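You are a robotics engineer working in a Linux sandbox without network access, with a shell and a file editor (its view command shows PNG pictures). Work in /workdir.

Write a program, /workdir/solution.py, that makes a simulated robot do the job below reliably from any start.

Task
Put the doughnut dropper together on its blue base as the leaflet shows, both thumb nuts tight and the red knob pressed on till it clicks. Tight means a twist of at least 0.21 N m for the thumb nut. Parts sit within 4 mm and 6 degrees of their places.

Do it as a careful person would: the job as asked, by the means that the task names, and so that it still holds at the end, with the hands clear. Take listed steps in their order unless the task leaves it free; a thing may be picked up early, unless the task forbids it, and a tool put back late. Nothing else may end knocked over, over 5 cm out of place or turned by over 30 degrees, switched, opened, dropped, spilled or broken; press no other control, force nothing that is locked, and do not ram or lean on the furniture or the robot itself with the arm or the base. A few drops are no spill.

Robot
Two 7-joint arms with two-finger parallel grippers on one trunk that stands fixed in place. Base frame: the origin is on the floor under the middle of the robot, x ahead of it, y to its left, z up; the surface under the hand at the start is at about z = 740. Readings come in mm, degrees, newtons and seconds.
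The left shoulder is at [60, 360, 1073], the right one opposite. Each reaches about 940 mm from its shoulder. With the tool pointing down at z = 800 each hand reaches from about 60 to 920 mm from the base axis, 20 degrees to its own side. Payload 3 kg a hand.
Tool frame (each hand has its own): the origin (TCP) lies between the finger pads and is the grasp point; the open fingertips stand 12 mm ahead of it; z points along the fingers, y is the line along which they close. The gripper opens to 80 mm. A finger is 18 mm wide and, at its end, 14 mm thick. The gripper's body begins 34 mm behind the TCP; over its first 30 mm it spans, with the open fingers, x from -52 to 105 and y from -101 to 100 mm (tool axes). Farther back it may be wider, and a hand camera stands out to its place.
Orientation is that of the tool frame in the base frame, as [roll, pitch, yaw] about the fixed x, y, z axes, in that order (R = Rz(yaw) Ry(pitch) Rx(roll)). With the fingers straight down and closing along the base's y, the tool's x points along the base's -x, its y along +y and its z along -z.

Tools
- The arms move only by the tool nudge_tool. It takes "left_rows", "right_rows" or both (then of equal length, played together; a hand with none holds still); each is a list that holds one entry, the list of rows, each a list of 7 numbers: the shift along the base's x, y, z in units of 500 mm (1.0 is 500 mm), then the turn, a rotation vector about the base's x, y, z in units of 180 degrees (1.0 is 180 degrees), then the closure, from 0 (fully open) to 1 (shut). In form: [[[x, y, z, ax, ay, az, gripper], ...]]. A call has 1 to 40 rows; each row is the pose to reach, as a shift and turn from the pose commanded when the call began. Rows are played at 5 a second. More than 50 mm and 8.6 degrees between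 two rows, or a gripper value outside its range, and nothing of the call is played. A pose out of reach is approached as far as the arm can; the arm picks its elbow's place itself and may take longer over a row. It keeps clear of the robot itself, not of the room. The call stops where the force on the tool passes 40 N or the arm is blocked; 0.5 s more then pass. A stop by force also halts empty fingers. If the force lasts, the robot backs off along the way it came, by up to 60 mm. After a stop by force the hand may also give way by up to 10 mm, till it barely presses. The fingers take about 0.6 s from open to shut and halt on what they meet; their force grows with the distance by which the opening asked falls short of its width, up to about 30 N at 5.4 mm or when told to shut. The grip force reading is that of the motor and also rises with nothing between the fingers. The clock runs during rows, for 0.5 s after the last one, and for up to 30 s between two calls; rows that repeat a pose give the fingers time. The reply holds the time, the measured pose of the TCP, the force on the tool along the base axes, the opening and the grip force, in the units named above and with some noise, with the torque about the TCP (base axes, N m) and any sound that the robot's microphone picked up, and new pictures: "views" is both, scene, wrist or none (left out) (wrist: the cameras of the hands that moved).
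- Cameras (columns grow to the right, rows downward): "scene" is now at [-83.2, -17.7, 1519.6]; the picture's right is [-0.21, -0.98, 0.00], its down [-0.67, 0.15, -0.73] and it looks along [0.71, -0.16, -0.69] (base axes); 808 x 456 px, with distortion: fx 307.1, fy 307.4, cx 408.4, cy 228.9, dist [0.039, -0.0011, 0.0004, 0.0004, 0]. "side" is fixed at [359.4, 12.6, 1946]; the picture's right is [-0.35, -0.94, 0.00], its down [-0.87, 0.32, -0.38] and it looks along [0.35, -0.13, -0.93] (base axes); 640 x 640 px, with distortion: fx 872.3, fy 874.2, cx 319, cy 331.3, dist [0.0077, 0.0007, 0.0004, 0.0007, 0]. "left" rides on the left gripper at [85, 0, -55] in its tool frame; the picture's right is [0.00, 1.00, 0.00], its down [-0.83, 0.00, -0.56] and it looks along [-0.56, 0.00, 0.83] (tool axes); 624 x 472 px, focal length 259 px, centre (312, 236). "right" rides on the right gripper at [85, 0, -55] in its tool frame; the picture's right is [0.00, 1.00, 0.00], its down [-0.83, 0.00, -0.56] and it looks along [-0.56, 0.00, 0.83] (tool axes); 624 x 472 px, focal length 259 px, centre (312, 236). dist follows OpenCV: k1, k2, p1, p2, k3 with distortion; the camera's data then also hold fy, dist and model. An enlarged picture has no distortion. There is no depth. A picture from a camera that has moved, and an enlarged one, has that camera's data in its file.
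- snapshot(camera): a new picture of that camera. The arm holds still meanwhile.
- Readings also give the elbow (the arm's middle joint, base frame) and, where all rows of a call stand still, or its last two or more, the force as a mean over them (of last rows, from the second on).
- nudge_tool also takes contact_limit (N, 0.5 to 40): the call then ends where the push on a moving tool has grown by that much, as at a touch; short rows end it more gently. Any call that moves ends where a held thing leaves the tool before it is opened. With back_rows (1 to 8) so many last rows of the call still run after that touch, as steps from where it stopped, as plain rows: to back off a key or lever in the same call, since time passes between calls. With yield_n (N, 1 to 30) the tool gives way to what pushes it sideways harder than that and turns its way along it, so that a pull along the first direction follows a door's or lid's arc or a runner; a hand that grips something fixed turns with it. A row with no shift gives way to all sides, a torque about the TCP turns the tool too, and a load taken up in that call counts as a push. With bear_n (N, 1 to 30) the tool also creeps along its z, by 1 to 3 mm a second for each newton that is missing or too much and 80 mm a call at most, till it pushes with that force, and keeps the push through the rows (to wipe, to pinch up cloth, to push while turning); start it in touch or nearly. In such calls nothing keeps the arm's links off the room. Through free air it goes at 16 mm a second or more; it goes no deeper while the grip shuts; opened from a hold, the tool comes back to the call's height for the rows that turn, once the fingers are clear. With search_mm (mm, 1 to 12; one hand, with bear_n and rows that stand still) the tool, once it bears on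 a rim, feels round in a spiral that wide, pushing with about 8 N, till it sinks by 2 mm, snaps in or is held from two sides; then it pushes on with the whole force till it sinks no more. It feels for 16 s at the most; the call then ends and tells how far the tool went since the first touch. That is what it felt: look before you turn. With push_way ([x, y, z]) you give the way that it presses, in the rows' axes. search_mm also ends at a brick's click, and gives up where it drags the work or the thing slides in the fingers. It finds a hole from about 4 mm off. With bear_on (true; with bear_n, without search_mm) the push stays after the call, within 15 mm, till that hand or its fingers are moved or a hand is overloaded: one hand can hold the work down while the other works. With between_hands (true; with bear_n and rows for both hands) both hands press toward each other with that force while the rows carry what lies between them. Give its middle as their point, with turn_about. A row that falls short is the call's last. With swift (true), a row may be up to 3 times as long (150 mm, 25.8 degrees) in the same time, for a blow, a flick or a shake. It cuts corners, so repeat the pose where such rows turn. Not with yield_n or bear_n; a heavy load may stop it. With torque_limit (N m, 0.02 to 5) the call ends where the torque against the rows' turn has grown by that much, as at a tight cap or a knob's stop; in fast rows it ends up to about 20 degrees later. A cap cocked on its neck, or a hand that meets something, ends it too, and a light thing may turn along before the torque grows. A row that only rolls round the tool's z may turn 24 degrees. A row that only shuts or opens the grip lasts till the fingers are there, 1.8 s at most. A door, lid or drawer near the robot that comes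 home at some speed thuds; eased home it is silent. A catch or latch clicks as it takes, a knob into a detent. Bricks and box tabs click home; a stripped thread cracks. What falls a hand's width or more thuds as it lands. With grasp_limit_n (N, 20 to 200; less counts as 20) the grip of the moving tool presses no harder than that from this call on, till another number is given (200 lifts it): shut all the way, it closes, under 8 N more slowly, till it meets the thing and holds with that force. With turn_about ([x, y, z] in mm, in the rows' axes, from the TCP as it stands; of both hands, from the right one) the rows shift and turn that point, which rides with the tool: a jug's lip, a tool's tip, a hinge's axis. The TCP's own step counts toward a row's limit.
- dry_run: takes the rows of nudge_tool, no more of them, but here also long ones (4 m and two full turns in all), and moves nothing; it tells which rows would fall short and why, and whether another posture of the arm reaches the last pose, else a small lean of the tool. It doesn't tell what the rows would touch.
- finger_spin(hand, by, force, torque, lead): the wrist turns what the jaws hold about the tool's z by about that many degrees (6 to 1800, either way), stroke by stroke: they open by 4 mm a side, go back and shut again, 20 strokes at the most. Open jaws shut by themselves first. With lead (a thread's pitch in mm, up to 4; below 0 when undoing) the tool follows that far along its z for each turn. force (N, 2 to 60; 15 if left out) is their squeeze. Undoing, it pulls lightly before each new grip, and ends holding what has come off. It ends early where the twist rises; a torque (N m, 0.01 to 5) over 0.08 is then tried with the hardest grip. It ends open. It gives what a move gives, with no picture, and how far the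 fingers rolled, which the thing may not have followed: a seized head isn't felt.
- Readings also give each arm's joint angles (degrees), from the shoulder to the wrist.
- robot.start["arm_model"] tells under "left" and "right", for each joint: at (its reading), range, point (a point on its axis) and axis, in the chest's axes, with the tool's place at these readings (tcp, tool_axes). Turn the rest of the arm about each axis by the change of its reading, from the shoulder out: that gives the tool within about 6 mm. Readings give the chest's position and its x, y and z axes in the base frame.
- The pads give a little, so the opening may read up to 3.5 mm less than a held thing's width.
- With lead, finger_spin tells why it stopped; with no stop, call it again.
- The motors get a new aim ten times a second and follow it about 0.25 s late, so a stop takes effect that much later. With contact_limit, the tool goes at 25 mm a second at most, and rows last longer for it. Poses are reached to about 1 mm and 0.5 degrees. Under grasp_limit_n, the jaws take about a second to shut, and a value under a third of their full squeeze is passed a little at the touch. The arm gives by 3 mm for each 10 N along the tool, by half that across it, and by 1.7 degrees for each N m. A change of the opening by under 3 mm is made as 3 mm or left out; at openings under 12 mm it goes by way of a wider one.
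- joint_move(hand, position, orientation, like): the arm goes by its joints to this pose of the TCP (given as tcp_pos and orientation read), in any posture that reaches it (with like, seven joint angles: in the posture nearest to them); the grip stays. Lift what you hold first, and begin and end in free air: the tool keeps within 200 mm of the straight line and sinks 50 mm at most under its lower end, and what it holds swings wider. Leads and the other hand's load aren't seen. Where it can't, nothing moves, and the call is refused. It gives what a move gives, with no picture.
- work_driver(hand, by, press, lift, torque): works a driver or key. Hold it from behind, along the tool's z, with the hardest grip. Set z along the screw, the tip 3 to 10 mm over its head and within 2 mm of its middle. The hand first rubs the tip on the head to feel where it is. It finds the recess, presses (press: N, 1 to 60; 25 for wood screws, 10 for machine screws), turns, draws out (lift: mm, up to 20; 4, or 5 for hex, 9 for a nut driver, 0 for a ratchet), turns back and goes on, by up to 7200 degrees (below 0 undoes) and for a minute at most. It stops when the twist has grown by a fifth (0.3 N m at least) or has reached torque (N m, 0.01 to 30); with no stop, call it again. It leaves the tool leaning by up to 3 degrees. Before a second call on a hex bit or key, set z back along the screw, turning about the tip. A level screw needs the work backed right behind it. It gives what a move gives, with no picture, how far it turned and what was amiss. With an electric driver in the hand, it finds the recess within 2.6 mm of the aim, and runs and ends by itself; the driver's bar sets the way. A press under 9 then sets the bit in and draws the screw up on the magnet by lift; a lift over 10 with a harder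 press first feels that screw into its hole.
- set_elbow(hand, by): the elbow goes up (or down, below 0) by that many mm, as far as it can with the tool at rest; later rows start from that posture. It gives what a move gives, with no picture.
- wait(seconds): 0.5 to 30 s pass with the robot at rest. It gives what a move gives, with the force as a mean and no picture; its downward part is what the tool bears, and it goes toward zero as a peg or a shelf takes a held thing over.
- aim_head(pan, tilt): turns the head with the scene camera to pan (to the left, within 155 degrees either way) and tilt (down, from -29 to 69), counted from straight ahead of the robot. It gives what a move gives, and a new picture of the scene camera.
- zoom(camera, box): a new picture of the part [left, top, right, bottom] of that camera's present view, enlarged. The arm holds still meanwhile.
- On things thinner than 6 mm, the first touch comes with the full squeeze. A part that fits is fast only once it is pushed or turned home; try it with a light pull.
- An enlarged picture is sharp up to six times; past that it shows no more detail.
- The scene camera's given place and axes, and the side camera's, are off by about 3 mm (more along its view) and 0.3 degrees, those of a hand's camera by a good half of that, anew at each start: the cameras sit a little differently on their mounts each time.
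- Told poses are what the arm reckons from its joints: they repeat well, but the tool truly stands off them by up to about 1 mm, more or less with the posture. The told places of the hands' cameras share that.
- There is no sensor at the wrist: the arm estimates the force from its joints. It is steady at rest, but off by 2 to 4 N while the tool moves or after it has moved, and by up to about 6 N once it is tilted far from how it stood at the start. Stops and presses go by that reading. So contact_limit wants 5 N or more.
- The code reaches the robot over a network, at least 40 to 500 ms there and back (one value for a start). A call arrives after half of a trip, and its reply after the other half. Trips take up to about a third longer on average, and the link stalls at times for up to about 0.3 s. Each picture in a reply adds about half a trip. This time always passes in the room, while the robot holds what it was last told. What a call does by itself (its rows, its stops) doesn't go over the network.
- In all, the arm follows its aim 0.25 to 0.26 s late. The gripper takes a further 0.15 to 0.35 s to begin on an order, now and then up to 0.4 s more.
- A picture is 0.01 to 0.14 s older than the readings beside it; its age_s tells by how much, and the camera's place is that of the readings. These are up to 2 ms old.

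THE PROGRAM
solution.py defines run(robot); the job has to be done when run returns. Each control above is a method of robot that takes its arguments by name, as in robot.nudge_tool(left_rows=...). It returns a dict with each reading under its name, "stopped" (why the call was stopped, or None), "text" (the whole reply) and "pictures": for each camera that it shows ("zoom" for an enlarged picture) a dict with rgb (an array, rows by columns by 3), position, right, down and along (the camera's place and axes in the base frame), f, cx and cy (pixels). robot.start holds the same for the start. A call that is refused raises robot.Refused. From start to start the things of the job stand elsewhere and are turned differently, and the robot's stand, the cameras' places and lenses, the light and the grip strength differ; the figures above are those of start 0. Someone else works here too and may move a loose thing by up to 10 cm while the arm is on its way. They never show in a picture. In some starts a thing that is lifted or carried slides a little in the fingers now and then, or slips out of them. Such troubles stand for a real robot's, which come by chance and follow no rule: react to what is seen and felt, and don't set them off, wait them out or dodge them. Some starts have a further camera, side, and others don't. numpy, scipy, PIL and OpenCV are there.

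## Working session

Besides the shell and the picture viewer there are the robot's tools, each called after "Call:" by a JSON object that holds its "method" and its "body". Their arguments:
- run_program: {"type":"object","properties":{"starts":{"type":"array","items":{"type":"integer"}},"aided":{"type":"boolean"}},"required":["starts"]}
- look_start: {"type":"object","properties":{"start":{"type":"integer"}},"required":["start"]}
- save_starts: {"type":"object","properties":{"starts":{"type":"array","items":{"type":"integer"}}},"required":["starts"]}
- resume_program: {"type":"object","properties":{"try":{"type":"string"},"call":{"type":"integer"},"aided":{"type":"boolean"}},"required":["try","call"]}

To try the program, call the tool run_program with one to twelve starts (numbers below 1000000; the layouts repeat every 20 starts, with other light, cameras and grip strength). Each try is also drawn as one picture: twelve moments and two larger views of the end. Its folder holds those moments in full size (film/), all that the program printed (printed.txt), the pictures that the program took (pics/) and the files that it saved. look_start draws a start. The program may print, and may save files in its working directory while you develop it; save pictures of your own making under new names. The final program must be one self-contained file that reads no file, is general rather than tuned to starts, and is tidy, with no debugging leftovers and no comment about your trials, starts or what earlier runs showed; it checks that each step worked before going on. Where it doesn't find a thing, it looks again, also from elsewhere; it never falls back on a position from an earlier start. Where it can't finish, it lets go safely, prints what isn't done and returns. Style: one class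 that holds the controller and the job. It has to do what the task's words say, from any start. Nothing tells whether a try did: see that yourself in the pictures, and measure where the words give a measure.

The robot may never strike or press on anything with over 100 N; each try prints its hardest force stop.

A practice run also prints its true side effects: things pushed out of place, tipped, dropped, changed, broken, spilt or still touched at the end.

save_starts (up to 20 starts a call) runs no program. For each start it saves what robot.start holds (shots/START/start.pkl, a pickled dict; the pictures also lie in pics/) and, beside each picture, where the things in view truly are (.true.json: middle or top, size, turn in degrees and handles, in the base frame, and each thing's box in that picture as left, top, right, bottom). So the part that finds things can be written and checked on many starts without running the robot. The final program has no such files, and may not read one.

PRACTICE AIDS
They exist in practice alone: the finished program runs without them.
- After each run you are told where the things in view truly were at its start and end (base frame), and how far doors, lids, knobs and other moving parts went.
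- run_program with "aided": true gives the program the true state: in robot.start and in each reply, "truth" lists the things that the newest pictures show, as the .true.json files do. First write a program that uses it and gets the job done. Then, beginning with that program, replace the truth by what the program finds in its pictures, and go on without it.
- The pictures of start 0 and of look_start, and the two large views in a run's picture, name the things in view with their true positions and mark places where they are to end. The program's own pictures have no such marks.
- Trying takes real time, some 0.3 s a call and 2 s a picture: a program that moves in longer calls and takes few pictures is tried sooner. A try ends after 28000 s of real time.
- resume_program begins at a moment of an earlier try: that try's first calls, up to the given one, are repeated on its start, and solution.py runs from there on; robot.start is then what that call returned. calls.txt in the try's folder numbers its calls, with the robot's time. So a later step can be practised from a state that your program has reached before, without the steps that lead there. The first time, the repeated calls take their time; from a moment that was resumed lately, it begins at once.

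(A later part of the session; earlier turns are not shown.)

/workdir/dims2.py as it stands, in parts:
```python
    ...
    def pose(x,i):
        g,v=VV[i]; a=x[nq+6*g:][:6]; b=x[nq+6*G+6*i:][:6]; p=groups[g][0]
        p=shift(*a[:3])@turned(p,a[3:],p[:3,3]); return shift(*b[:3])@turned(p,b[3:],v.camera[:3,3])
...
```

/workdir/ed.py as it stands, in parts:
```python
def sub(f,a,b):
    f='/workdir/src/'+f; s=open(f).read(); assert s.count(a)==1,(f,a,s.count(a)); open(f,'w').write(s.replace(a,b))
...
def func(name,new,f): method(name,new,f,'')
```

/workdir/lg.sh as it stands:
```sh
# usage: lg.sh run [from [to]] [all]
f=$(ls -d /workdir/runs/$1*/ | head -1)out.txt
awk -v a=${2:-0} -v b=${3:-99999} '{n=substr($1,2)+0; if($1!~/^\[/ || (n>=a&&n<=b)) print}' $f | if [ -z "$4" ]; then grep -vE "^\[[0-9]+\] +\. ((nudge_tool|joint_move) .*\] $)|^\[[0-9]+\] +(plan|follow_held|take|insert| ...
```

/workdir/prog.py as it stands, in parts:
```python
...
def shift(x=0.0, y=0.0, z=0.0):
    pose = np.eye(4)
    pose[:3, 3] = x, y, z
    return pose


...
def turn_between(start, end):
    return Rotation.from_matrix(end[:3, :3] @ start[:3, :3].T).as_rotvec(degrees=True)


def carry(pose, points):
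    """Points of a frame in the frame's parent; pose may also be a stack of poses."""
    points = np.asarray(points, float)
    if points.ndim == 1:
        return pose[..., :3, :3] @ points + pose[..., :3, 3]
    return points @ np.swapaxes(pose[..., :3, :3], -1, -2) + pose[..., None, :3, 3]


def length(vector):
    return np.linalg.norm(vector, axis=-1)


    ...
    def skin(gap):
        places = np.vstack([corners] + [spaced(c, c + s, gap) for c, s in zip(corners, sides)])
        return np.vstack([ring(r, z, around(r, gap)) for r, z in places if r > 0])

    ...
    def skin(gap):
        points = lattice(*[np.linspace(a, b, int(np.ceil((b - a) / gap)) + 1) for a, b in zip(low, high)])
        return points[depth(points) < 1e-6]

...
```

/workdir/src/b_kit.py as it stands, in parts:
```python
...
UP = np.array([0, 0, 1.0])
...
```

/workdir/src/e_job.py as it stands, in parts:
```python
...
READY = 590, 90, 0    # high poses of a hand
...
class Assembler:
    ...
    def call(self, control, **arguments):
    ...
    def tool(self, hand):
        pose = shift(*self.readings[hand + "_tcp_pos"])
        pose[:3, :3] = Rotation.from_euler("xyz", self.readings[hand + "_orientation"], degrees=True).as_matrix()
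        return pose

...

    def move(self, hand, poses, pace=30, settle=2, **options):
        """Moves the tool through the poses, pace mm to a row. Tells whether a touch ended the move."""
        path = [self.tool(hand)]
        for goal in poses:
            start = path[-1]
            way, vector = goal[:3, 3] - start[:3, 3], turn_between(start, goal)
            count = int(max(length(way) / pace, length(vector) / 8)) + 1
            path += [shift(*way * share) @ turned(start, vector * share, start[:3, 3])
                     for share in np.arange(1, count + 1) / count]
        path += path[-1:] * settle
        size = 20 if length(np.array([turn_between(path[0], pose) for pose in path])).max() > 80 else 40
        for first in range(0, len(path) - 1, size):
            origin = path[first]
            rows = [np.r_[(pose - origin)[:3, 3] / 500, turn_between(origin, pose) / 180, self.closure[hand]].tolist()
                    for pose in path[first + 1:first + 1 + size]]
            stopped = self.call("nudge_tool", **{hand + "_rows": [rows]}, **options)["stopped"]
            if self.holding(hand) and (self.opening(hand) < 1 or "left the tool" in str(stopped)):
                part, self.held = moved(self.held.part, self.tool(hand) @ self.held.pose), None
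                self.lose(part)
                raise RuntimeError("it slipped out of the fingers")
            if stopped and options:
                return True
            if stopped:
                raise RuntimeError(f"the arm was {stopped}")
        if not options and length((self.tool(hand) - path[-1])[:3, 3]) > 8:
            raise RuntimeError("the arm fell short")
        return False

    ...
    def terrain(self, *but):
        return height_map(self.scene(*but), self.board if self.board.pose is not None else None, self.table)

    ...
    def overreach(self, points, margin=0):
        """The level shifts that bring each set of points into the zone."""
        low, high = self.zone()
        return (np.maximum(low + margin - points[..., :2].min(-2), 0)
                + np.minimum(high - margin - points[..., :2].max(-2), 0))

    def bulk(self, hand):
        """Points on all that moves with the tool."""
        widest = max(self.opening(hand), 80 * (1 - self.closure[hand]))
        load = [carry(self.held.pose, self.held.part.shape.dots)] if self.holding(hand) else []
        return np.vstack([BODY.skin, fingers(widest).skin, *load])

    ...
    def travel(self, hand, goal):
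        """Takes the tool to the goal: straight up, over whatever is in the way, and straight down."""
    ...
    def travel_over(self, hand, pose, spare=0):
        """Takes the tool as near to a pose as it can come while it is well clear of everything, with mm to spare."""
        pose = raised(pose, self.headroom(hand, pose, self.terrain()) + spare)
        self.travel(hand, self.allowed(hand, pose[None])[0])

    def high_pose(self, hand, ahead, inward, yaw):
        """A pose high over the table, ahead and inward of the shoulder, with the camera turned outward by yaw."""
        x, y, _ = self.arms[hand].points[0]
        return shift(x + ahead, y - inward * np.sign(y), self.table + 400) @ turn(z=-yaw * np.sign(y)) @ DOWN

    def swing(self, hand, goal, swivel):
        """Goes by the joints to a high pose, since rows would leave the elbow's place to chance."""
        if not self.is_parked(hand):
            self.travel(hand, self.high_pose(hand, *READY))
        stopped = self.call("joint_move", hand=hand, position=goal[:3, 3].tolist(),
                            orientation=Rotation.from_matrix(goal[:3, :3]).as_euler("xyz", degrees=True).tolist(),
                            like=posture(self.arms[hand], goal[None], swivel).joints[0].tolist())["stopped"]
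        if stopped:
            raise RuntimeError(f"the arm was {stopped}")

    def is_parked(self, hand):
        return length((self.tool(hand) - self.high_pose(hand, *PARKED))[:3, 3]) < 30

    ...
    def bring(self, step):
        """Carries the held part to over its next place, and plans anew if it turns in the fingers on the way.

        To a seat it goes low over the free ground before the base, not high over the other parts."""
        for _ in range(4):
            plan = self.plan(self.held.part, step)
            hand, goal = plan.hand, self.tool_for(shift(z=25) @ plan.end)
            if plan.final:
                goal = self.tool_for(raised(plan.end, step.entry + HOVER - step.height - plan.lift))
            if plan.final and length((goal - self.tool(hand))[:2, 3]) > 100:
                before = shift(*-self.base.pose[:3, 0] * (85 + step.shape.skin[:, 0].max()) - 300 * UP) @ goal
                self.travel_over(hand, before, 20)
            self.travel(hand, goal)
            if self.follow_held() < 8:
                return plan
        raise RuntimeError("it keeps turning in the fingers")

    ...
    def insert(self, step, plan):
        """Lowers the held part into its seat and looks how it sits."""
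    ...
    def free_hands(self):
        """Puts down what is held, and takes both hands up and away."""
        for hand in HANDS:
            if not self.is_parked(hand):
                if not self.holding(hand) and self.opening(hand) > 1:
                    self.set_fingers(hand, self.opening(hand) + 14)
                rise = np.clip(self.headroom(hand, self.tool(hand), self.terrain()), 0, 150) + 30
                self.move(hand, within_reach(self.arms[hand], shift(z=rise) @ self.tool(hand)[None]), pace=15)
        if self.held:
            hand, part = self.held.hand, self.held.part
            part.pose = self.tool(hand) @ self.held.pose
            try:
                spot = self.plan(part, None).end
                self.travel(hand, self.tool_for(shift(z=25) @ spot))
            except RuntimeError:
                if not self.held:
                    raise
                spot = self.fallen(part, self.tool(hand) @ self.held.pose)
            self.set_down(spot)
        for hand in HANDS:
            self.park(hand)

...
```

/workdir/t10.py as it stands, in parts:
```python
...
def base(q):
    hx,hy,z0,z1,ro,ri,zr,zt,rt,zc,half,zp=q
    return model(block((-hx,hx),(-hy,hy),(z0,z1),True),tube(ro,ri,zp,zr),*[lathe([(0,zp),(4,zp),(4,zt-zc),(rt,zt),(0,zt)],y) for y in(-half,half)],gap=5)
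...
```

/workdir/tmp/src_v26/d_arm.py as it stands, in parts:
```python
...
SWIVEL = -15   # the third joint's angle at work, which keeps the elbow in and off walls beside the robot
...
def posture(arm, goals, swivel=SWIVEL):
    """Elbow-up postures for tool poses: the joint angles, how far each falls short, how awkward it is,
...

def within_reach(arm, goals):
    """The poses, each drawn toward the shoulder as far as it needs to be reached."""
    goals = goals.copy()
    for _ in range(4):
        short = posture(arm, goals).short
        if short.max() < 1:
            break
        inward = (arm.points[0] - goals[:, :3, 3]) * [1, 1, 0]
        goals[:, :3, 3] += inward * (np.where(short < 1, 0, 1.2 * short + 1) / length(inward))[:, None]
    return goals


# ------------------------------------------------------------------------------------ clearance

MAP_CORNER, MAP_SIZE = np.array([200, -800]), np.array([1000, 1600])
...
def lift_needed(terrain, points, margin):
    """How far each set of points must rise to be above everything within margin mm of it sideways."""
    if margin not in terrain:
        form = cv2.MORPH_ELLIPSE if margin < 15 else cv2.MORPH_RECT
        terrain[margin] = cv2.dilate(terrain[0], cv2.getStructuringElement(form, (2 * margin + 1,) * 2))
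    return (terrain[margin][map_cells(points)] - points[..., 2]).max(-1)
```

```bash
cd /workdir && sed -n 268,284p src/e_job.py; bash lg.sh 029_start117 | tail -60
```

```text
                    best = Record(cost=cost, hand=hand, pose=trials[index])
        if best.hand:
            self.use(best.hand)
            self.closure[best.hand] = 0.0
            self.travel(best.hand, best.pose)
        return best.hand

    def views_of(self, item, distance, margin):
        """Views of a thing from two sides, as far as the hands can get them."""
        views, hands = [], HANDS
        for _ in range(2):
            hand = self.stand_to_see(item, hands, distance, views)
            if hand:
                views.append(self.picture_of(hand, item, margin))
                hands = [hand]
        return views

[3] -> [0.31, -0.06, -2.29]
[3] calibrate left (real 3s)
[6] fit pads [5, 6] sup 1.0 [588.2 152.7 1030. ] tilt 180.0 d [0.2 -2. 0.3] 
[6] -> [0.15, 1.96, 0.27]
[11] fit base [11] sup 0.85 [776.5 -123.9 806.1] tilt 0.0 d err [10.5 -1.9 -0.9] ttilt 0
[11] fit board [11] sup 0.93 [838.5 -123.7 743.5] tilt 0.0 d 
[12] fit bridge plate [12] sup 0.93 [715.7 -379.5 767.7] tilt 0.0 d err [9.7 -2.5 -2.3] ttilt 0
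[12] fit plunger [12] sup 0.74 [836. -452.4 836.8] tilt 0.0 d err [13. -4.4 -2.2] ttilt 0
[12] fit batter hopper [12] sup 0.8 [856.3 131.8 793.2] tilt 0.0 d err [12.3 -0.2 -1.8] ttilt 0
[12] fit drip pan [12] sup 0.93 [731.2 168.5 761.6] tilt 0.0 d err [11.2 0.5 -2.4] ttilt 0
[12] fit spacer tube [12] sup 0.94 [770.2 31.9 784.4] tilt 0.0 d err [12.2 -1.1 -2.6] ttilt 0
[12] fit spacer tube [12] sup 0.77 [830.4 31.5 784.4] tilt 0.0 d err [12.4 -0.5 -2.6] ttilt 0
[12] fit forming sleeve [12] sup 0.88 [812. -295.7 771.1] tilt 0.0 d err [12. -2.7 -2.9] ttilt 0
[12] fit knob [12] sup 0.78 [810.2 -376.2 763.4] tilt 0.0 d err [11.2 -3.2 -2.6] ttilt 0
[12] fit thumb nut [12] sup 0.98 [704.5 78. 757.4] tilt 0.0 d err [10.5 0. -2.6] ttilt 0
[12] fit thumb nut [12] sup 0.99 [703.9 17.6 757.4] tilt 0.0 d err [10.9 -0.4 -2.6] ttilt 0
[12] measure_base (real 56s)
[17] fit base [15, 17] sup 0.91 [766.3 -122.2 808.6] tilt 0.0 d [-0.2 -0.9 2.4] err [0.3 -0.2 1.6] ttilt 0
[17] fit base [15, 17] sup 0.91 [766.3 -122.2 808.6] tilt 0.0 d [-0.2 -0.8 -0.1] err [0.3 -0.2 1.6] ttilt 0
[17] fit base [15, 17] sup 0.86 [766.1 -122.2 808.6] tilt 0.0 d [2.1 -0.8 -0. ] err [0.1 -0.2 1.6] ttilt 0
[17] fit base [15, 17] sup 0.86 [766.6 -122.2 808.4] tilt 0.0 d [-2.4 -0.9 2.2] err [0.6 -0.2 1.4] ttilt 0
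[17] fit base [15, 17] sup 0.52 [765. -122.1 808. ] tilt 0.0 d [1. -0.8 -0.7] err [-1. -0.1 1. ] ttilt 0
[17] fit base [15, 17] sup 0.9 [766.3 -122.2 808.6] tilt 0.0 d [-0. -0. -0.] err [0.3 -0.2 1.6] ttilt 0
[17] fit base [15] sup 0.93 [766.1 -122.4 808.8] tilt 0.0 d [-0.3 -0.2 0.3] err [0.1 -0.4 1.8] ttilt 0
[17] fit base [17] sup 0.94 [766.4 -121.9 809.2] tilt 0.0 d [0.1 0.4 0.6] err [0.4 0.1 2.2] ttilt 0
[17] mount drip pan (real 76s)
[17] -> right final cost 1.19 w 3.5 lift 0 yaw/lean (-255, 17) (59, 17) [681.7 159.6 773.4] [731.3 -101.5 788.3]
[20] fit drip pan [20] sup 0.97 [720. 168.4 763.7] tilt 0.0 d [-1. -1.7 -0.3] err [0. 0.4 -0.3] ttilt 0
[20] -> right final cost 1.19 w 3.5 lift 0 yaw/lean (-255, 17) (59, 17) [680.7 157.8 773.2] [731.3 -101.5 788.3]
[30] fit drip pan [30] sup 0.99 [718.5 168.5 807.2] tilt 1.9 d [-0.9 -0.1 0. ] err [0.5 0.5 0.2] ttilt 2
[30] -> right final cost 0.94 w lift 0 yaw/lean (-254, -18) (60, -19) [680.5 157.5 816.7] [731.2 -102.2 788.2]
[30] INJECT drop {'step': 0, 'at': 273, 'tilt': -20, 'up': 30}
[33] TROUBLE it slipped out of the fingers
[33] free_hands (real 124s)
[35] . nudge_tool r 40 t 86.3 [261.7 -249.4 905.7] o 0.0 F [2.4, 2.2, 0.2] q [9 -32 12 175 -153 -10 108] right hand out of reach, approached as far as the arm can: row 3 (row 3: joint 4, 7 at its end 
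[36] . nudge_tool r 40 t 90.8 [363.2 -212.8 931.7] o 0.0 F [1.7, 3.8, -0.5] q [36 -27 -22 174 -81 14 34] right hand out of reach, approached as far as the arm can: row 17 (row 17: joint 4 at its end (
[37] TROUBLE the arm fell short
[37] free_hands (real 138s)
[38] . nudge_tool r 40 t 93.2 [367.2 -221.9 932.2] o 0.0 F [2.5, 3.4, 0.5] q [33 -25 -28 174 -83 5 31] right hand out of reach, approached as far as the arm can: row 2 (row 2: joint 4 at its end (1 is
[39] . nudge_tool r 3 t 94.0 [367.4 -221.9 932.2] o 0.0 F [2.5, 3.2, 0.4] q [33 -25 -28 174 -83 5 31] right hand out of reach, approached as far as the arm can: row 1 (row 1: joint 4 at its end (1 is 
[39] TROUBLE the arm fell short
[39] free_hands (real 139s)
[40] . nudge_tool r 33 t 94.9 [367.4 -221.9 932.2] o 0.0 F [2.6, 3.3, 0.4] q [33 -25 -28 174 -83 5 31] right hand out of reach, approached as far as the arm can: row 1 (row 1: joint 4 at its end (1 is
[40] TROUBLE the arm fell short
[40] free_hands (real 140s)
[41] . nudge_tool r 33 t 95.8 [367.4 -221.9 932.2] o 0.0 F [2.6, 3.3, 0.4] q [33 -25 -28 174 -83 5 31] right hand out of reach, approached as far as the arm can: row 1 (row 1: joint 4 at its end (1 is
[41] TROUBLE the arm fell short
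[41] free_hands (real 141s)
[42] . nudge_tool r 33 t 96.8 [367.4 -221.9 932.2] o 0.0 F [2.6, 3.2, 0.4] q [33 -25 -28 174 -83 5 31] right hand out of reach, approached as far as the arm can: row 1 (row 1: joint 4 at its end (1 is
[42] TROUBLE the arm fell short
[42] free_hands (real 142s)
[43] . nudge_tool r 33 t 97.7 [367.4 -221.9 932.2] o 0.0 F [2.5, 3.3, 0.3] q [33 -25 -28 174 -83 5 31] right hand out of reach, approached as far as the arm can: row 1 (row 1: joint 4 at its end (1 is
[43] TROUBLE the arm fell short
[43] free_hands (real 143s)
[44] . nudge_tool r 33 t 98.6 [367.4 -221.9 932.2] o 0.0 F [2.5, 3.3, 0.5] q [33 -25 -28 174 -83 5 31] right hand out of reach, approached as far as the arm can: row 1 (row 1: joint 4 at its end (1 is
[44] TROUBLE the arm fell short
[44] free_hands (real 144s)
[45] . nudge_tool r 33 t 99.6 [367.4 -221.9 932.2] o 0.0 F [2.5, 3.3, 0.4] q [33 -25 -28 174 -83 5 31] right hand out of reach, approached as far as the arm can: row 1 (row 1: joint 4 at its end (1 is
[45] TROUBLE the arm fell short
[45] END real 145
```

```bash
cd /workdir && bash lg.sh 029_start116 75 100 all
```

```text
[75] fit spacer tube [71, 75] sup 0.4 [637.5 -196. 760.2] tilt 71.3 d [-1.4 -0.2 -5.6] err [-0.5 -0. 10.2] ttilt 90
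[75] fit spacer tube [71, 75] sup 0.35 [637.3 -195.6 762.3] tilt 66.9 d [-1.6 0.2 -3.6] err [-0.7 0.4 12.3] ttilt 90
[75] fit spacer tube [71, 75] sup 0.3 [654.2 -167.5 765.5] tilt 50.2 d [-0. 0.8 -0.4] err [16.2 28.5 15.5] ttilt 90
[75] fit spacer tube [71, 75] sup 0.25 [647.7 -198.6 810.5] tilt 68.2 d [-0.4 0.2 1.9] err [9.7 -2.6 60.5] ttilt 90
[75] fit spacer tube [71, 75] sup 0.15 [638.8 -210.2 767.6] tilt 33.7 d [-0.1 0.9 -1.3] err [0.8 -14.2 17.6] ttilt 90
[75] fit spacer tube [71, 75] sup 0.29 [682.6 -196.5 805.2] tilt 85.7 d [0.9 -0.7 -0.4] err [44.6 -0.5 55.2] ttilt 90
[75] fit spacer tube [71, 75] sup 0.38 [682.7 -196.8 805. ] tilt 87.5 d [1. -1. -0.6] err [44.7 -0.8 55. ] ttilt 90
[75] fit spacer tube [71, 75] sup 0.6 [636.9 -198.3 756.4] tilt 85.2 d [-2. 0.6 -9.4] err [-1.1 -2.3 6.4] ttilt 90
[75] fit spacer tube [71, 75] sup 0.3 [656.8 -174.5 765.6] tilt 89.7 d [-0.5 -0.1 -0.2] err [18.8 21.5 15.6] ttilt 90
[75] fit spacer tube [71, 75] sup 0.66 [637.3 -198. 755.7] tilt 83.7 d [0.4 0.3 -0.8] err [-0.7 -2. 5.7] ttilt 90
[75] fit spacer tube [71] sup 0.85 [637.2 -198.2 756.2] tilt 83.7 d [-0.1 -0.1 0.5] err [-0.8 -2.2 6.2] ttilt 90
[75] fit spacer tube [75] sup 0.44 [637.5 -198.1 755.6] tilt 83.7 d [0.2 -0.1 -0.1] err [-0.5 -2.1 5.6] ttilt 90
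[75] -> inspect True
[75] mount spacer tube (real 264s)
[75] take spacer tube (real 266s)
[75] plan spacer tube (real 266s)
[75] -> right final cost 7.15 w 22 lift 0 yaw/lean (-268, 36) (77, -50) [633.6 -167.9 765. ] [750.1 -206.3 834.1]
[76] . nudge_tool r 20 t 225.2 [627.4 -143.6 852.1] o 79.9 F [0.1, -2.9, 3.3] q [32 31 -6 109 -30 49 4] 
[77] . nudge_tool r 10 t 227.9 [618.4 -132.4 817.5] o 79.9 F [-1.4, -1.6, 2.5] q [34 35 -4 109 -45 50 -23] 
[78] fit spacer tube [78] sup 0.85 [637.1 -195.4 754.8] tilt 83.7 d [-0.2 2.6 -0.9] err [-0.9 0.6 4.8] ttilt 90
[78] plan spacer tube (real 318s)
[78] -> right final cost 7.15 w 22 lift 0 yaw/lean (-268, 36) (77, -50) [633.5 -165.3 764.1] [750.1 -206.3 834.1]
[79] . nudge_tool r 18 t 235.7 [650.5 -269.9 1139.9] o 79.9 F [0.3, -1.6, 0.8] q [20 7 -12 100 1 74 8] 
[80] . joint_move r t 236.7 [650.6 -269.8 1140. ] o 79.9 F [0.4, -1.3, 0.8] q [20 7 -12 100 1 74 8] 
[81] . nudge_tool r 19 t 241.4 [627.6 -152.4 784.3] o 35.6 F [-0.9, -0.6, 2.6] q [33 39 -6 108 -47 47 -22] 
[82] . nudge_tool r 1 {'contact_limit': 7} t 242.3 [627.4 -151.7 784.5] o 35.6 F [-1.5, -1.3, 2.5] q [33 40 -6 108 -47 47 -22] 
[83] . nudge_tool r 6 {'contact_limit': 7} t 244.3 [633.6 -164.7 763.6] o 35.6 F [-0.7, -1.4, 2.1] q [32 42 -7 107 -48 45 -21] 
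[84] . nudge_tool r 2 t 246.0 [633.5 -164.8 764.4] o 19.8 F [-0.5, -1.4, 4.1] q [32 42 -7 107 -48 45 -21] 
[85] . nudge_tool r 4 t 247.6 [632.7 -164.9 808.7] o 19.8 F [-0.5, -2.5, 0.3] q [32 36 -6 110 -47 47 -24] 
[85] follow_held (real 335s)
[86] fit spacer tube [86] sup 1.0 [637.3 -195.9 794.2] tilt 86.9 d [1.1 -0.4 -4.8] err [-0.7 -0.9 -0.8] ttilt 90
[86] -> held change [-1.1 0.4 2.8] [-0.2 3.4 0.3]
[86] bring spacer tube (real 336s)
[86] plan spacer tube (real 336s)
[86] -> right final cost 5.01 w lift 0 yaw/lean (-268, 33) (77, -53) [631. -165.4 815.2] [748.7 -213.2 834.9]
[87] . nudge_tool r 20 t 253.3 [653.4 -216.9 854.8] o 19.8 F [1.2, -2.1, -3.8] q [-28 35 35 119 66 36 -134] 
[88] . nudge_tool r 2 t 254.5 [653.3 -216.6 854.7] o 19.8 F [1.1, -1.8, -3.5] q [-28 35 35 119 66 36 -133] 
[89] . nudge_tool r 10 t 257.4 [748.7 -212.8 964.7] o 19.8 F [-1.4, 0.0, -3.1] q [-23 34 31 100 51 46 -112] 
[89] follow_held (real 345s)
[90] fit spacer tube [90] sup 0.99 [751.6 -200.2 932.9] tilt 2.2 d [0. -0.3 0.2] err [-0.4 -0.2 -0.1] ttilt 177
[90] insert spacer tube (real 348s)
[91] fit base [91] sup 0.93 [747.8 -120.9 809. ] tilt 0.0 d [-1.3 -0.5 -0.2] err [-0.2 0.1 2. ] ttilt 0
[92] fit base [92] sup 0.97 [747.7 -120.9 808.9] tilt 0.0 d [-0. -0. -0.1] err [-0.3 0.1 1.9] ttilt 0
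[92] follow_held (real 352s)
[93] fit spacer tube [93] sup 0.98 [751.6 -200.3 933. ] tilt 3.4 d [-0. -0.1 0.1] err [-0.4 -0.3 0. ] ttilt 177
[94] . nudge_tool r 5 t 261.5 [746.3 -215.1 933.1] o 19.8 F [-0.1, -2.4, -2.6] q [-25 38 32 101 55 45 -118] 
[95] . nudge_tool r 21 {'contact_limit': 7} t 266.4 [746.6 -214.3 832.9] o 19.8 F [-1.4, -2.5, -1.6] q [-23 50 32 97 55 40 -126] the right forearm leant on something, up to 27 N
[96] . nudge_tool r 2 t 267.8 [746.3 -213.7 832.3] o 33.7 F [-1.7, -0.4, -2.0] q [-23 50 32 97 55 40 -126] the right forearm leant on something, up to 34 N | hardest press of base, trunk or arm so far
[97] . nudge_tool r 3 t 268.8 [744.3 -211.7 831.9] o 33.7 F [-0.3, -1.3, -2.9] q [-23 50 32 98 55 40 -126] the right forearm leant on something, up to 40 N | hardest press of base, trunk or arm so far
[97] TROUBLE the arm was stopped in row 2 (right hand): the arm was blocked (forearm on something outside); the commanded pose is now the measured one
[97] free_hands (real 399s)
[98] . nudge_tool r 2 t 270.4 [744.1 -211.4 831.9] o 47.9 F [-0.8, -1.8, -3.1] q [-23 50 32 98 55 40 -126] the right forearm leant on something, up to 12 N | hardest press of base, trunk or arm so far
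[99] . nudge_tool r 7 t 271.6 [744.7 -212. 841.1] o 47.9 F [-0.9, -0.6, -2.7] q [-23 49 32 98 55 40 -125] the right forearm leant on something, up to 20 N | hardest press of base, trunk or arm so far:
[99] TROUBLE the arm was stopped in row 3 (right hand): the arm was blocked; the commanded pose is now the measured one
[99] free_hands (real 407s)
[100] . nudge_tool r 2 t 273.1 [744.6 -211.7 840.9] o 61.7 F [-0.9, -0.7, -3.2] q [-23 49 32 98 55 40 -125] hardest press of base, trunk or arm so far: 38 N | stops so far: 2
```

```bash
cd /workdir && cp -r src tmp/src_v29 && cat > tmp/e1.py <<'EOF'
import sys; sys.path.insert(0,'/workdir')
from ed import *
func('within_reach','''
def within_reach(arm, goals):
    """The poses, each drawn toward the shoulder as far as that helps to reach it."""
    short = posture(arm, goals).short
    for _ in range(4):
        if short.max() < 1:
            break
        inward, nearer = (arm.points[0] - goals[:, :3, 3]) * [1, 1, 0], goals.copy()
        nearer[:, :3, 3] += inward * ((1.2 * short + 1) / length(inward))[:, None]
        left = posture(arm, nearer).short
        helps = (short >= 1) & (left < 0.8 * short)
        goals, short = np.where(helps[:, None, None], nearer, goals), np.where(helps, left, short)
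    return goals
''','d_arm.py')
sub('e_job.py','''        size = 20 if length(np.array([turn_between(path[0], pose) for pose in path])).max() > 80 else 40
''','''        size = 10 if length(np.array([turn_between(path[0], pose) for pose in path])).max() > 60 else 40
''')
sub('e_job.py','''                raise RuntimeError(f"the arm was {stopped}")
        if not options and length''','''                raise RuntimeError(f"the arm was {stopped}")
            if not options and self.elbow_sticks_out(hand):
                self.call("set_elbow", hand=hand, by=100)
        if not options and length''')
sub('e_job.py','''    def move(self, hand, poses''','''    def elbow_sticks_out(self, hand):
        """Whether the elbow has swung outward, to near the zone's border."""
        return (self.readings[hand + "_joint angles"][2] > -SWIVEL
                and self.overreach(np.array([self.readings[hand + "_elbow"]]), 120).any())

    def move(self, hand, poses''')
sub('e_job.py','''        if not self.is_parked(hand):
            self.travel(hand, self.high_pose(hand, *READY))
        stopped =''','''        try:
            if not self.is_parked(hand):
                self.travel(hand, self.high_pose(hand, *READY))
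        except RuntimeError:
            if lift_needed(self.terrain(), carry(self.tool(hand), self.bulk(hand)), 100) > -60:
                raise
        stopped =''')
sub('e_job.py','''                self.move(hand, within_reach(self.arms[hand], shift(z=rise) @ self.tool(hand)[None]), pace=15)
''','''                above = within_reach(self.arms[hand], shift(z=rise) @ self.tool(hand)[None])
                self.move(hand, above, pace=15, contact_limit=25)
''')
sub('e_job.py','''                before = shift(*-self.base.pose[:3, 0] * (85 + step.shape.skin[:, 0].max()) - 300 * UP) @ goal
                self.travel_over(hand, before, 20)
''','''                berth = 85 + length(step.shape.skin[:, :2]).max()
                self.travel_over(hand, shift(*-berth * self.base.pose[:3, 0] - 300 * UP) @ goal, 20)
''')
EOF
python3 tmp/e1.py && bash build.sh && bash lg.sh 029_start109 270 330 | grep -v "fit plunger \[[0-9]*, " | cut -c1-170 | head -70; ls runs/029_start109/dbg/*.st runs/029_start116/dbg/*.st runs/029_start117/dbg/*.st | sed 's/.*runs.//' | tr '\n' ' '
```

```text
[270] fit base [270] sup 0.72 [734.4 -122.3 810. ] tilt 0.0 d [-0.2 -0.3 -0.2] err [0.4 -0.3 3. ] ttilt 0
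[271] fit batter hopper [271] sup 0.83 [735.4 -121.5 934.3] tilt 0.3 d [0.2 0.2 -0.5] err [0.4 0.5 -0.7] ttilt 0
[275] . nudge_tool l 4 {'contact_limit': 7} t 669.4 [722.5 -70.8 924.6] o 2.7 F [1.1, -0.6, 0.6] q [42 51 -13 66 3 56 46] stopped in row 4 (left hand): TOUCH
[279] fit batter hopper [279] sup 0.86 [735.4 -122.1 887.3] tilt 0.0 d [0.3 -0.3 -0.9] err [0.4 -0.1 0.3] ttilt 0
[279] mount plunger (real 991s)
[279] -> right final cost 0.27 w 19 lift 0 yaw/lean (-93, 0) (-3, 0) [780.4 -456.7 914.7] [735.3 -122.1 973.6]
[285] fit plunger [285] sup 0.87 [774.6 -450.5 840. ] tilt 0.0 d [-5.7 6.2 -0.7] err [-0.4 -0.5 1. ] ttilt 0
[285] -> right final cost 0.15 w 19 lift 0 yaw/lean (-64, 0) (27, 0) [774.6 -450.5 914. ] [735.3 -122.1 973.6]
[291] fit plunger [291] sup 0.88 [774. -450.5 884.7] tilt 0.5 d [0.4 0.3 0.5] err [0. -0.5 0.7] ttilt 0
[291] -> right final cost 0.03 w lift 0 yaw/lean (-64, 0) (26, 0) [773.9 -451. 958. ] [735.6 -121.9 973.4]
[291] INJECT drop {'step': 8, 'at': 329}
[292] TRUTH moved batter hopper [517.0, -202.0, 783.0] yaw -59.0 tilt 180
[293] TROUBLE it slipped out of the fingers
[293] free_hands (real 1035s)
[296] survey (real 1040s)
[297] fit base [297] sup 0.55 [737.2 -122. 810.4] tilt 0.0 d [2.8 0.3 0.4] err [3.2 0. 3.4] ttilt 0
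[297] fit knob [297] sup 0.82 [756.6 -377.9 767.4] tilt 0.0 d [-0. -0.1 -0. ] err [2.6 -3.9 1.4] ttilt 0
[297] inspect plunger (real 1042s)
[302] fit plunger [300] sup 0.26 [636.4 -167.1 847. ] tilt 37.1 d [0.1 0. -0.1] err [85.4 -95.1 93. ] ttilt 93
[302] fit plunger [302] sup 0.36 [636.3 -167.1 847.1] tilt 37.1 d [0. 0. -0.] err [85.3 -95.1 93.1] ttilt 93
[302] -> inspect False
[305] fit plunger [305] sup 0.63 [548.6 -72.1 755.6] tilt 93.0 d [-95.3 70. -192. ] err [-2.4 -0.1 1.6] ttilt 93
[305] inspect plunger (real 1127s)
[312] fit plunger [308] sup 0.69 [550.9 -71.9 754.2] tilt 93.0 d [-0. 0.2 -0.4] err [-0.1 0.1 0.2] ttilt 93
[312] fit plunger [312] sup 0.82 [551.2 -72.4 754.1] tilt 93.0 d [0.3 -0.3 -0.4] err [0.2 -0.4 0.1] ttilt 93
[312] -> inspect True
[312] mount plunger (real 1199s)
[312] -> left STAGE tilt 0 cost 9.64 w 14.2 lift 0 yaw/lean (-136, 33) (-135, -60) [507.6 -113.6 758.4] [516.8 -25. 888.1]
[317] TRUTH moved batter hopper [516.0, -212.0, 783.0] yaw -60.0 tilt 180
[317] TROUBLE the arm fell short
[317] free_hands (real 1259s)
[319] TROUBLE the arm fell short
[319] free_hands (real 1261s)
[324] survey (real 1268s)
[325] fit base [325] sup 0.58 [737.3 -122.2 810.5] tilt 0.0 d [2.9 0.1 0.5] err [3.3 -0.2 3.5] ttilt 0
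[325] fit knob [325] sup 0.79 [756.6 -378. 767.4] tilt 0.0 d [-0. -0.2 -0. ] err [2.6 -4. 1.4] ttilt 0
[325] fit plunger [325] sup 0.71 [549.1 -72. 754.7] tilt 93.0 d [-1.9 0.1 0.2] err [-1.9 -0. 0.7] ttilt 93
[325] mount plunger (real 1270s)
[325] -> left STAGE tilt 0 cost 9.64 w 14.2 lift 0 yaw/lean (-136, 33) (-135, -60) [507.6 -113.6 758.4] [516.8 -25. 888.1]
[328] TRUTH moved batter hopper [516.0, -217.0, 783.0] yaw -60.0 tilt 180
[329] fit plunger [329] sup 0.83 [550.2 -72.8 753.3] tilt 93.0 d [-0.7 -0.7 -1.2] err [-0.8 -0.8 -0.7] ttilt 93
[329] -> left STAGE tilt 0 cost 9.86 w 8 lift 0 yaw/lean (-136, 33) (-135, -60) [560.9 -62.9 758.4] [515. -26.9 813.6]
029_start109/dbg/state000.st 029_start109/dbg/state017.st 029_start109/dbg/state043.st 029_start109/dbg/state067.st 029_start109/dbg/state088.st 029_start109/dbg/state097.st 029_start109/dbg/state113.st 029_start109/dbg/state128.st 029_start109/dbg/state156.st 029_start109/dbg/state172.st 029_start109/dbg/state181.st 029_start109/dbg/state206.st 029_start109/dbg/state230.st 029_start109/dbg/state253.st 029_start109/dbg/state279.st 029_start109/dbg/state296.st 029_start109/dbg/state312.st 029_start109/dbg/state324.st 029_start109/dbg/state325.st 029_start109/dbg/state407.st 029_start109/dbg/state450.st 029_start109/dbg/state476.st 029_start109/dbg/state503.st 029_start109/dbg/state529.st 029_start109/dbg/state571.st 029_start109/dbg/state597.st 029_start109/dbg/state638.st 029_start116/dbg/state000.st 029_start116/dbg/state019.st 029_start116/dbg/state048.st 029_start116/dbg/state067.st 029_start116/dbg/state075.st 029_start116/dbg/state1007.st 029_start116/dbg/state1011.st 029_start116/dbg/state104.st 029_start116/dbg/state105.st 029_start116/dbg/state1119.st 029_start116/dbg/state129.st 029_start116/dbg/state159.st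 029_start116/dbg/state176.st 029_start116/dbg/state184.st 029_start116/dbg/state207.st 029_start116/dbg/state231.st 029_start116/dbg/state256.st 029_start116/dbg/state274.st 029_start116/dbg/state294.st 029_start116/dbg/state321.st 029_start116/dbg/state337.st 029_start116/dbg/state438.st 029_start116/dbg/state442.st 029_start116/dbg/state545.st 029_start116/dbg/state549.st 029_start116/dbg/state664.st 029_start116/dbg/state668.st 029_start116/dbg/state776.st 029_start116/dbg/state780.st 029_start116/dbg/state889.st 029_start116/dbg/state893.st 029_start117/dbg/state000.st 029_start117/dbg/state017.st 
```

```bash
cd /workdir && for d in runs/02[0-9]_start1[01]?; do grep -A8 "INJECT" $d/out.txt | grep -E "INJECT|TRUTH" | sed -E 's/ +/ /g; s/\[ /[/g' | grep -E "'step': (3|8)|bridge|plunger" | sed "s|^|$(basename $d) |" ; grep -E "fit (bridge plate|plunger) " $d/out.txt | grep -oE "fit (bridge plate|plunger)|ttilt [0-9]+" | paste - - | awk '$NF>8 && $NF<170' | uniq | sed "s|^|    |" | head -8; done 2>/dev/null | cut -c1-140 | head -70
```

```text
    fit plunger	ttilt 93
025_start101 [272] INJECT drop {'step': 8, 'at': 555}
025_start102 [145] INJECT drop {'step': 3, 'at': 309}
    fit bridge plate	ttilt 12
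025_start104 [108] INJECT drop {'step': 3, 'at': 77}
    fit bridge plate	ttilt 17
025_start106 [259] INJECT drop {'step': 8, 'at': 579}
    fit plunger	ttilt 93
    fit plunger	ttilt 77
    fit plunger	ttilt 58
    fit plunger	ttilt 33
    fit plunger	ttilt 10
029_start108 [296] INJECT drop {'step': 8, 'at': 313}
    fit plunger	ttilt 97
    fit plunger	ttilt 94
    fit plunger	ttilt 93
029_start109 [108] INJECT drop {'step': 3, 'at': 111}
029_start109 [291] INJECT drop {'step': 8, 'at': 329}
    fit bridge plate	ttilt 16
    fit plunger	ttilt 93
    fit plunger	ttilt 97
    fit plunger	ttilt 87
    fit plunger	ttilt 74
    fit plunger	ttilt 57
    fit plunger	ttilt 32
    fit plunger	ttilt 19
029_start111 [136] INJECT drop {'step': 3, 'at': 73, 'tilt': 20, 'up': 30}
    fit bridge plate	ttilt 20
    fit bridge plate	ttilt 19
029_start112 [473] INJECT drop {'step': 8, 'at': 183}
029_start114 [290] INJECT drop {'step': 8, 'at': 288, 'tilt': 20, 'up': 30}
    fit plunger	ttilt 98
029_start116 [331] INJECT drop {'step': 8, 'at': 355, 'tilt': 30, 'up': 30}
    fit plunger	ttilt 51
```

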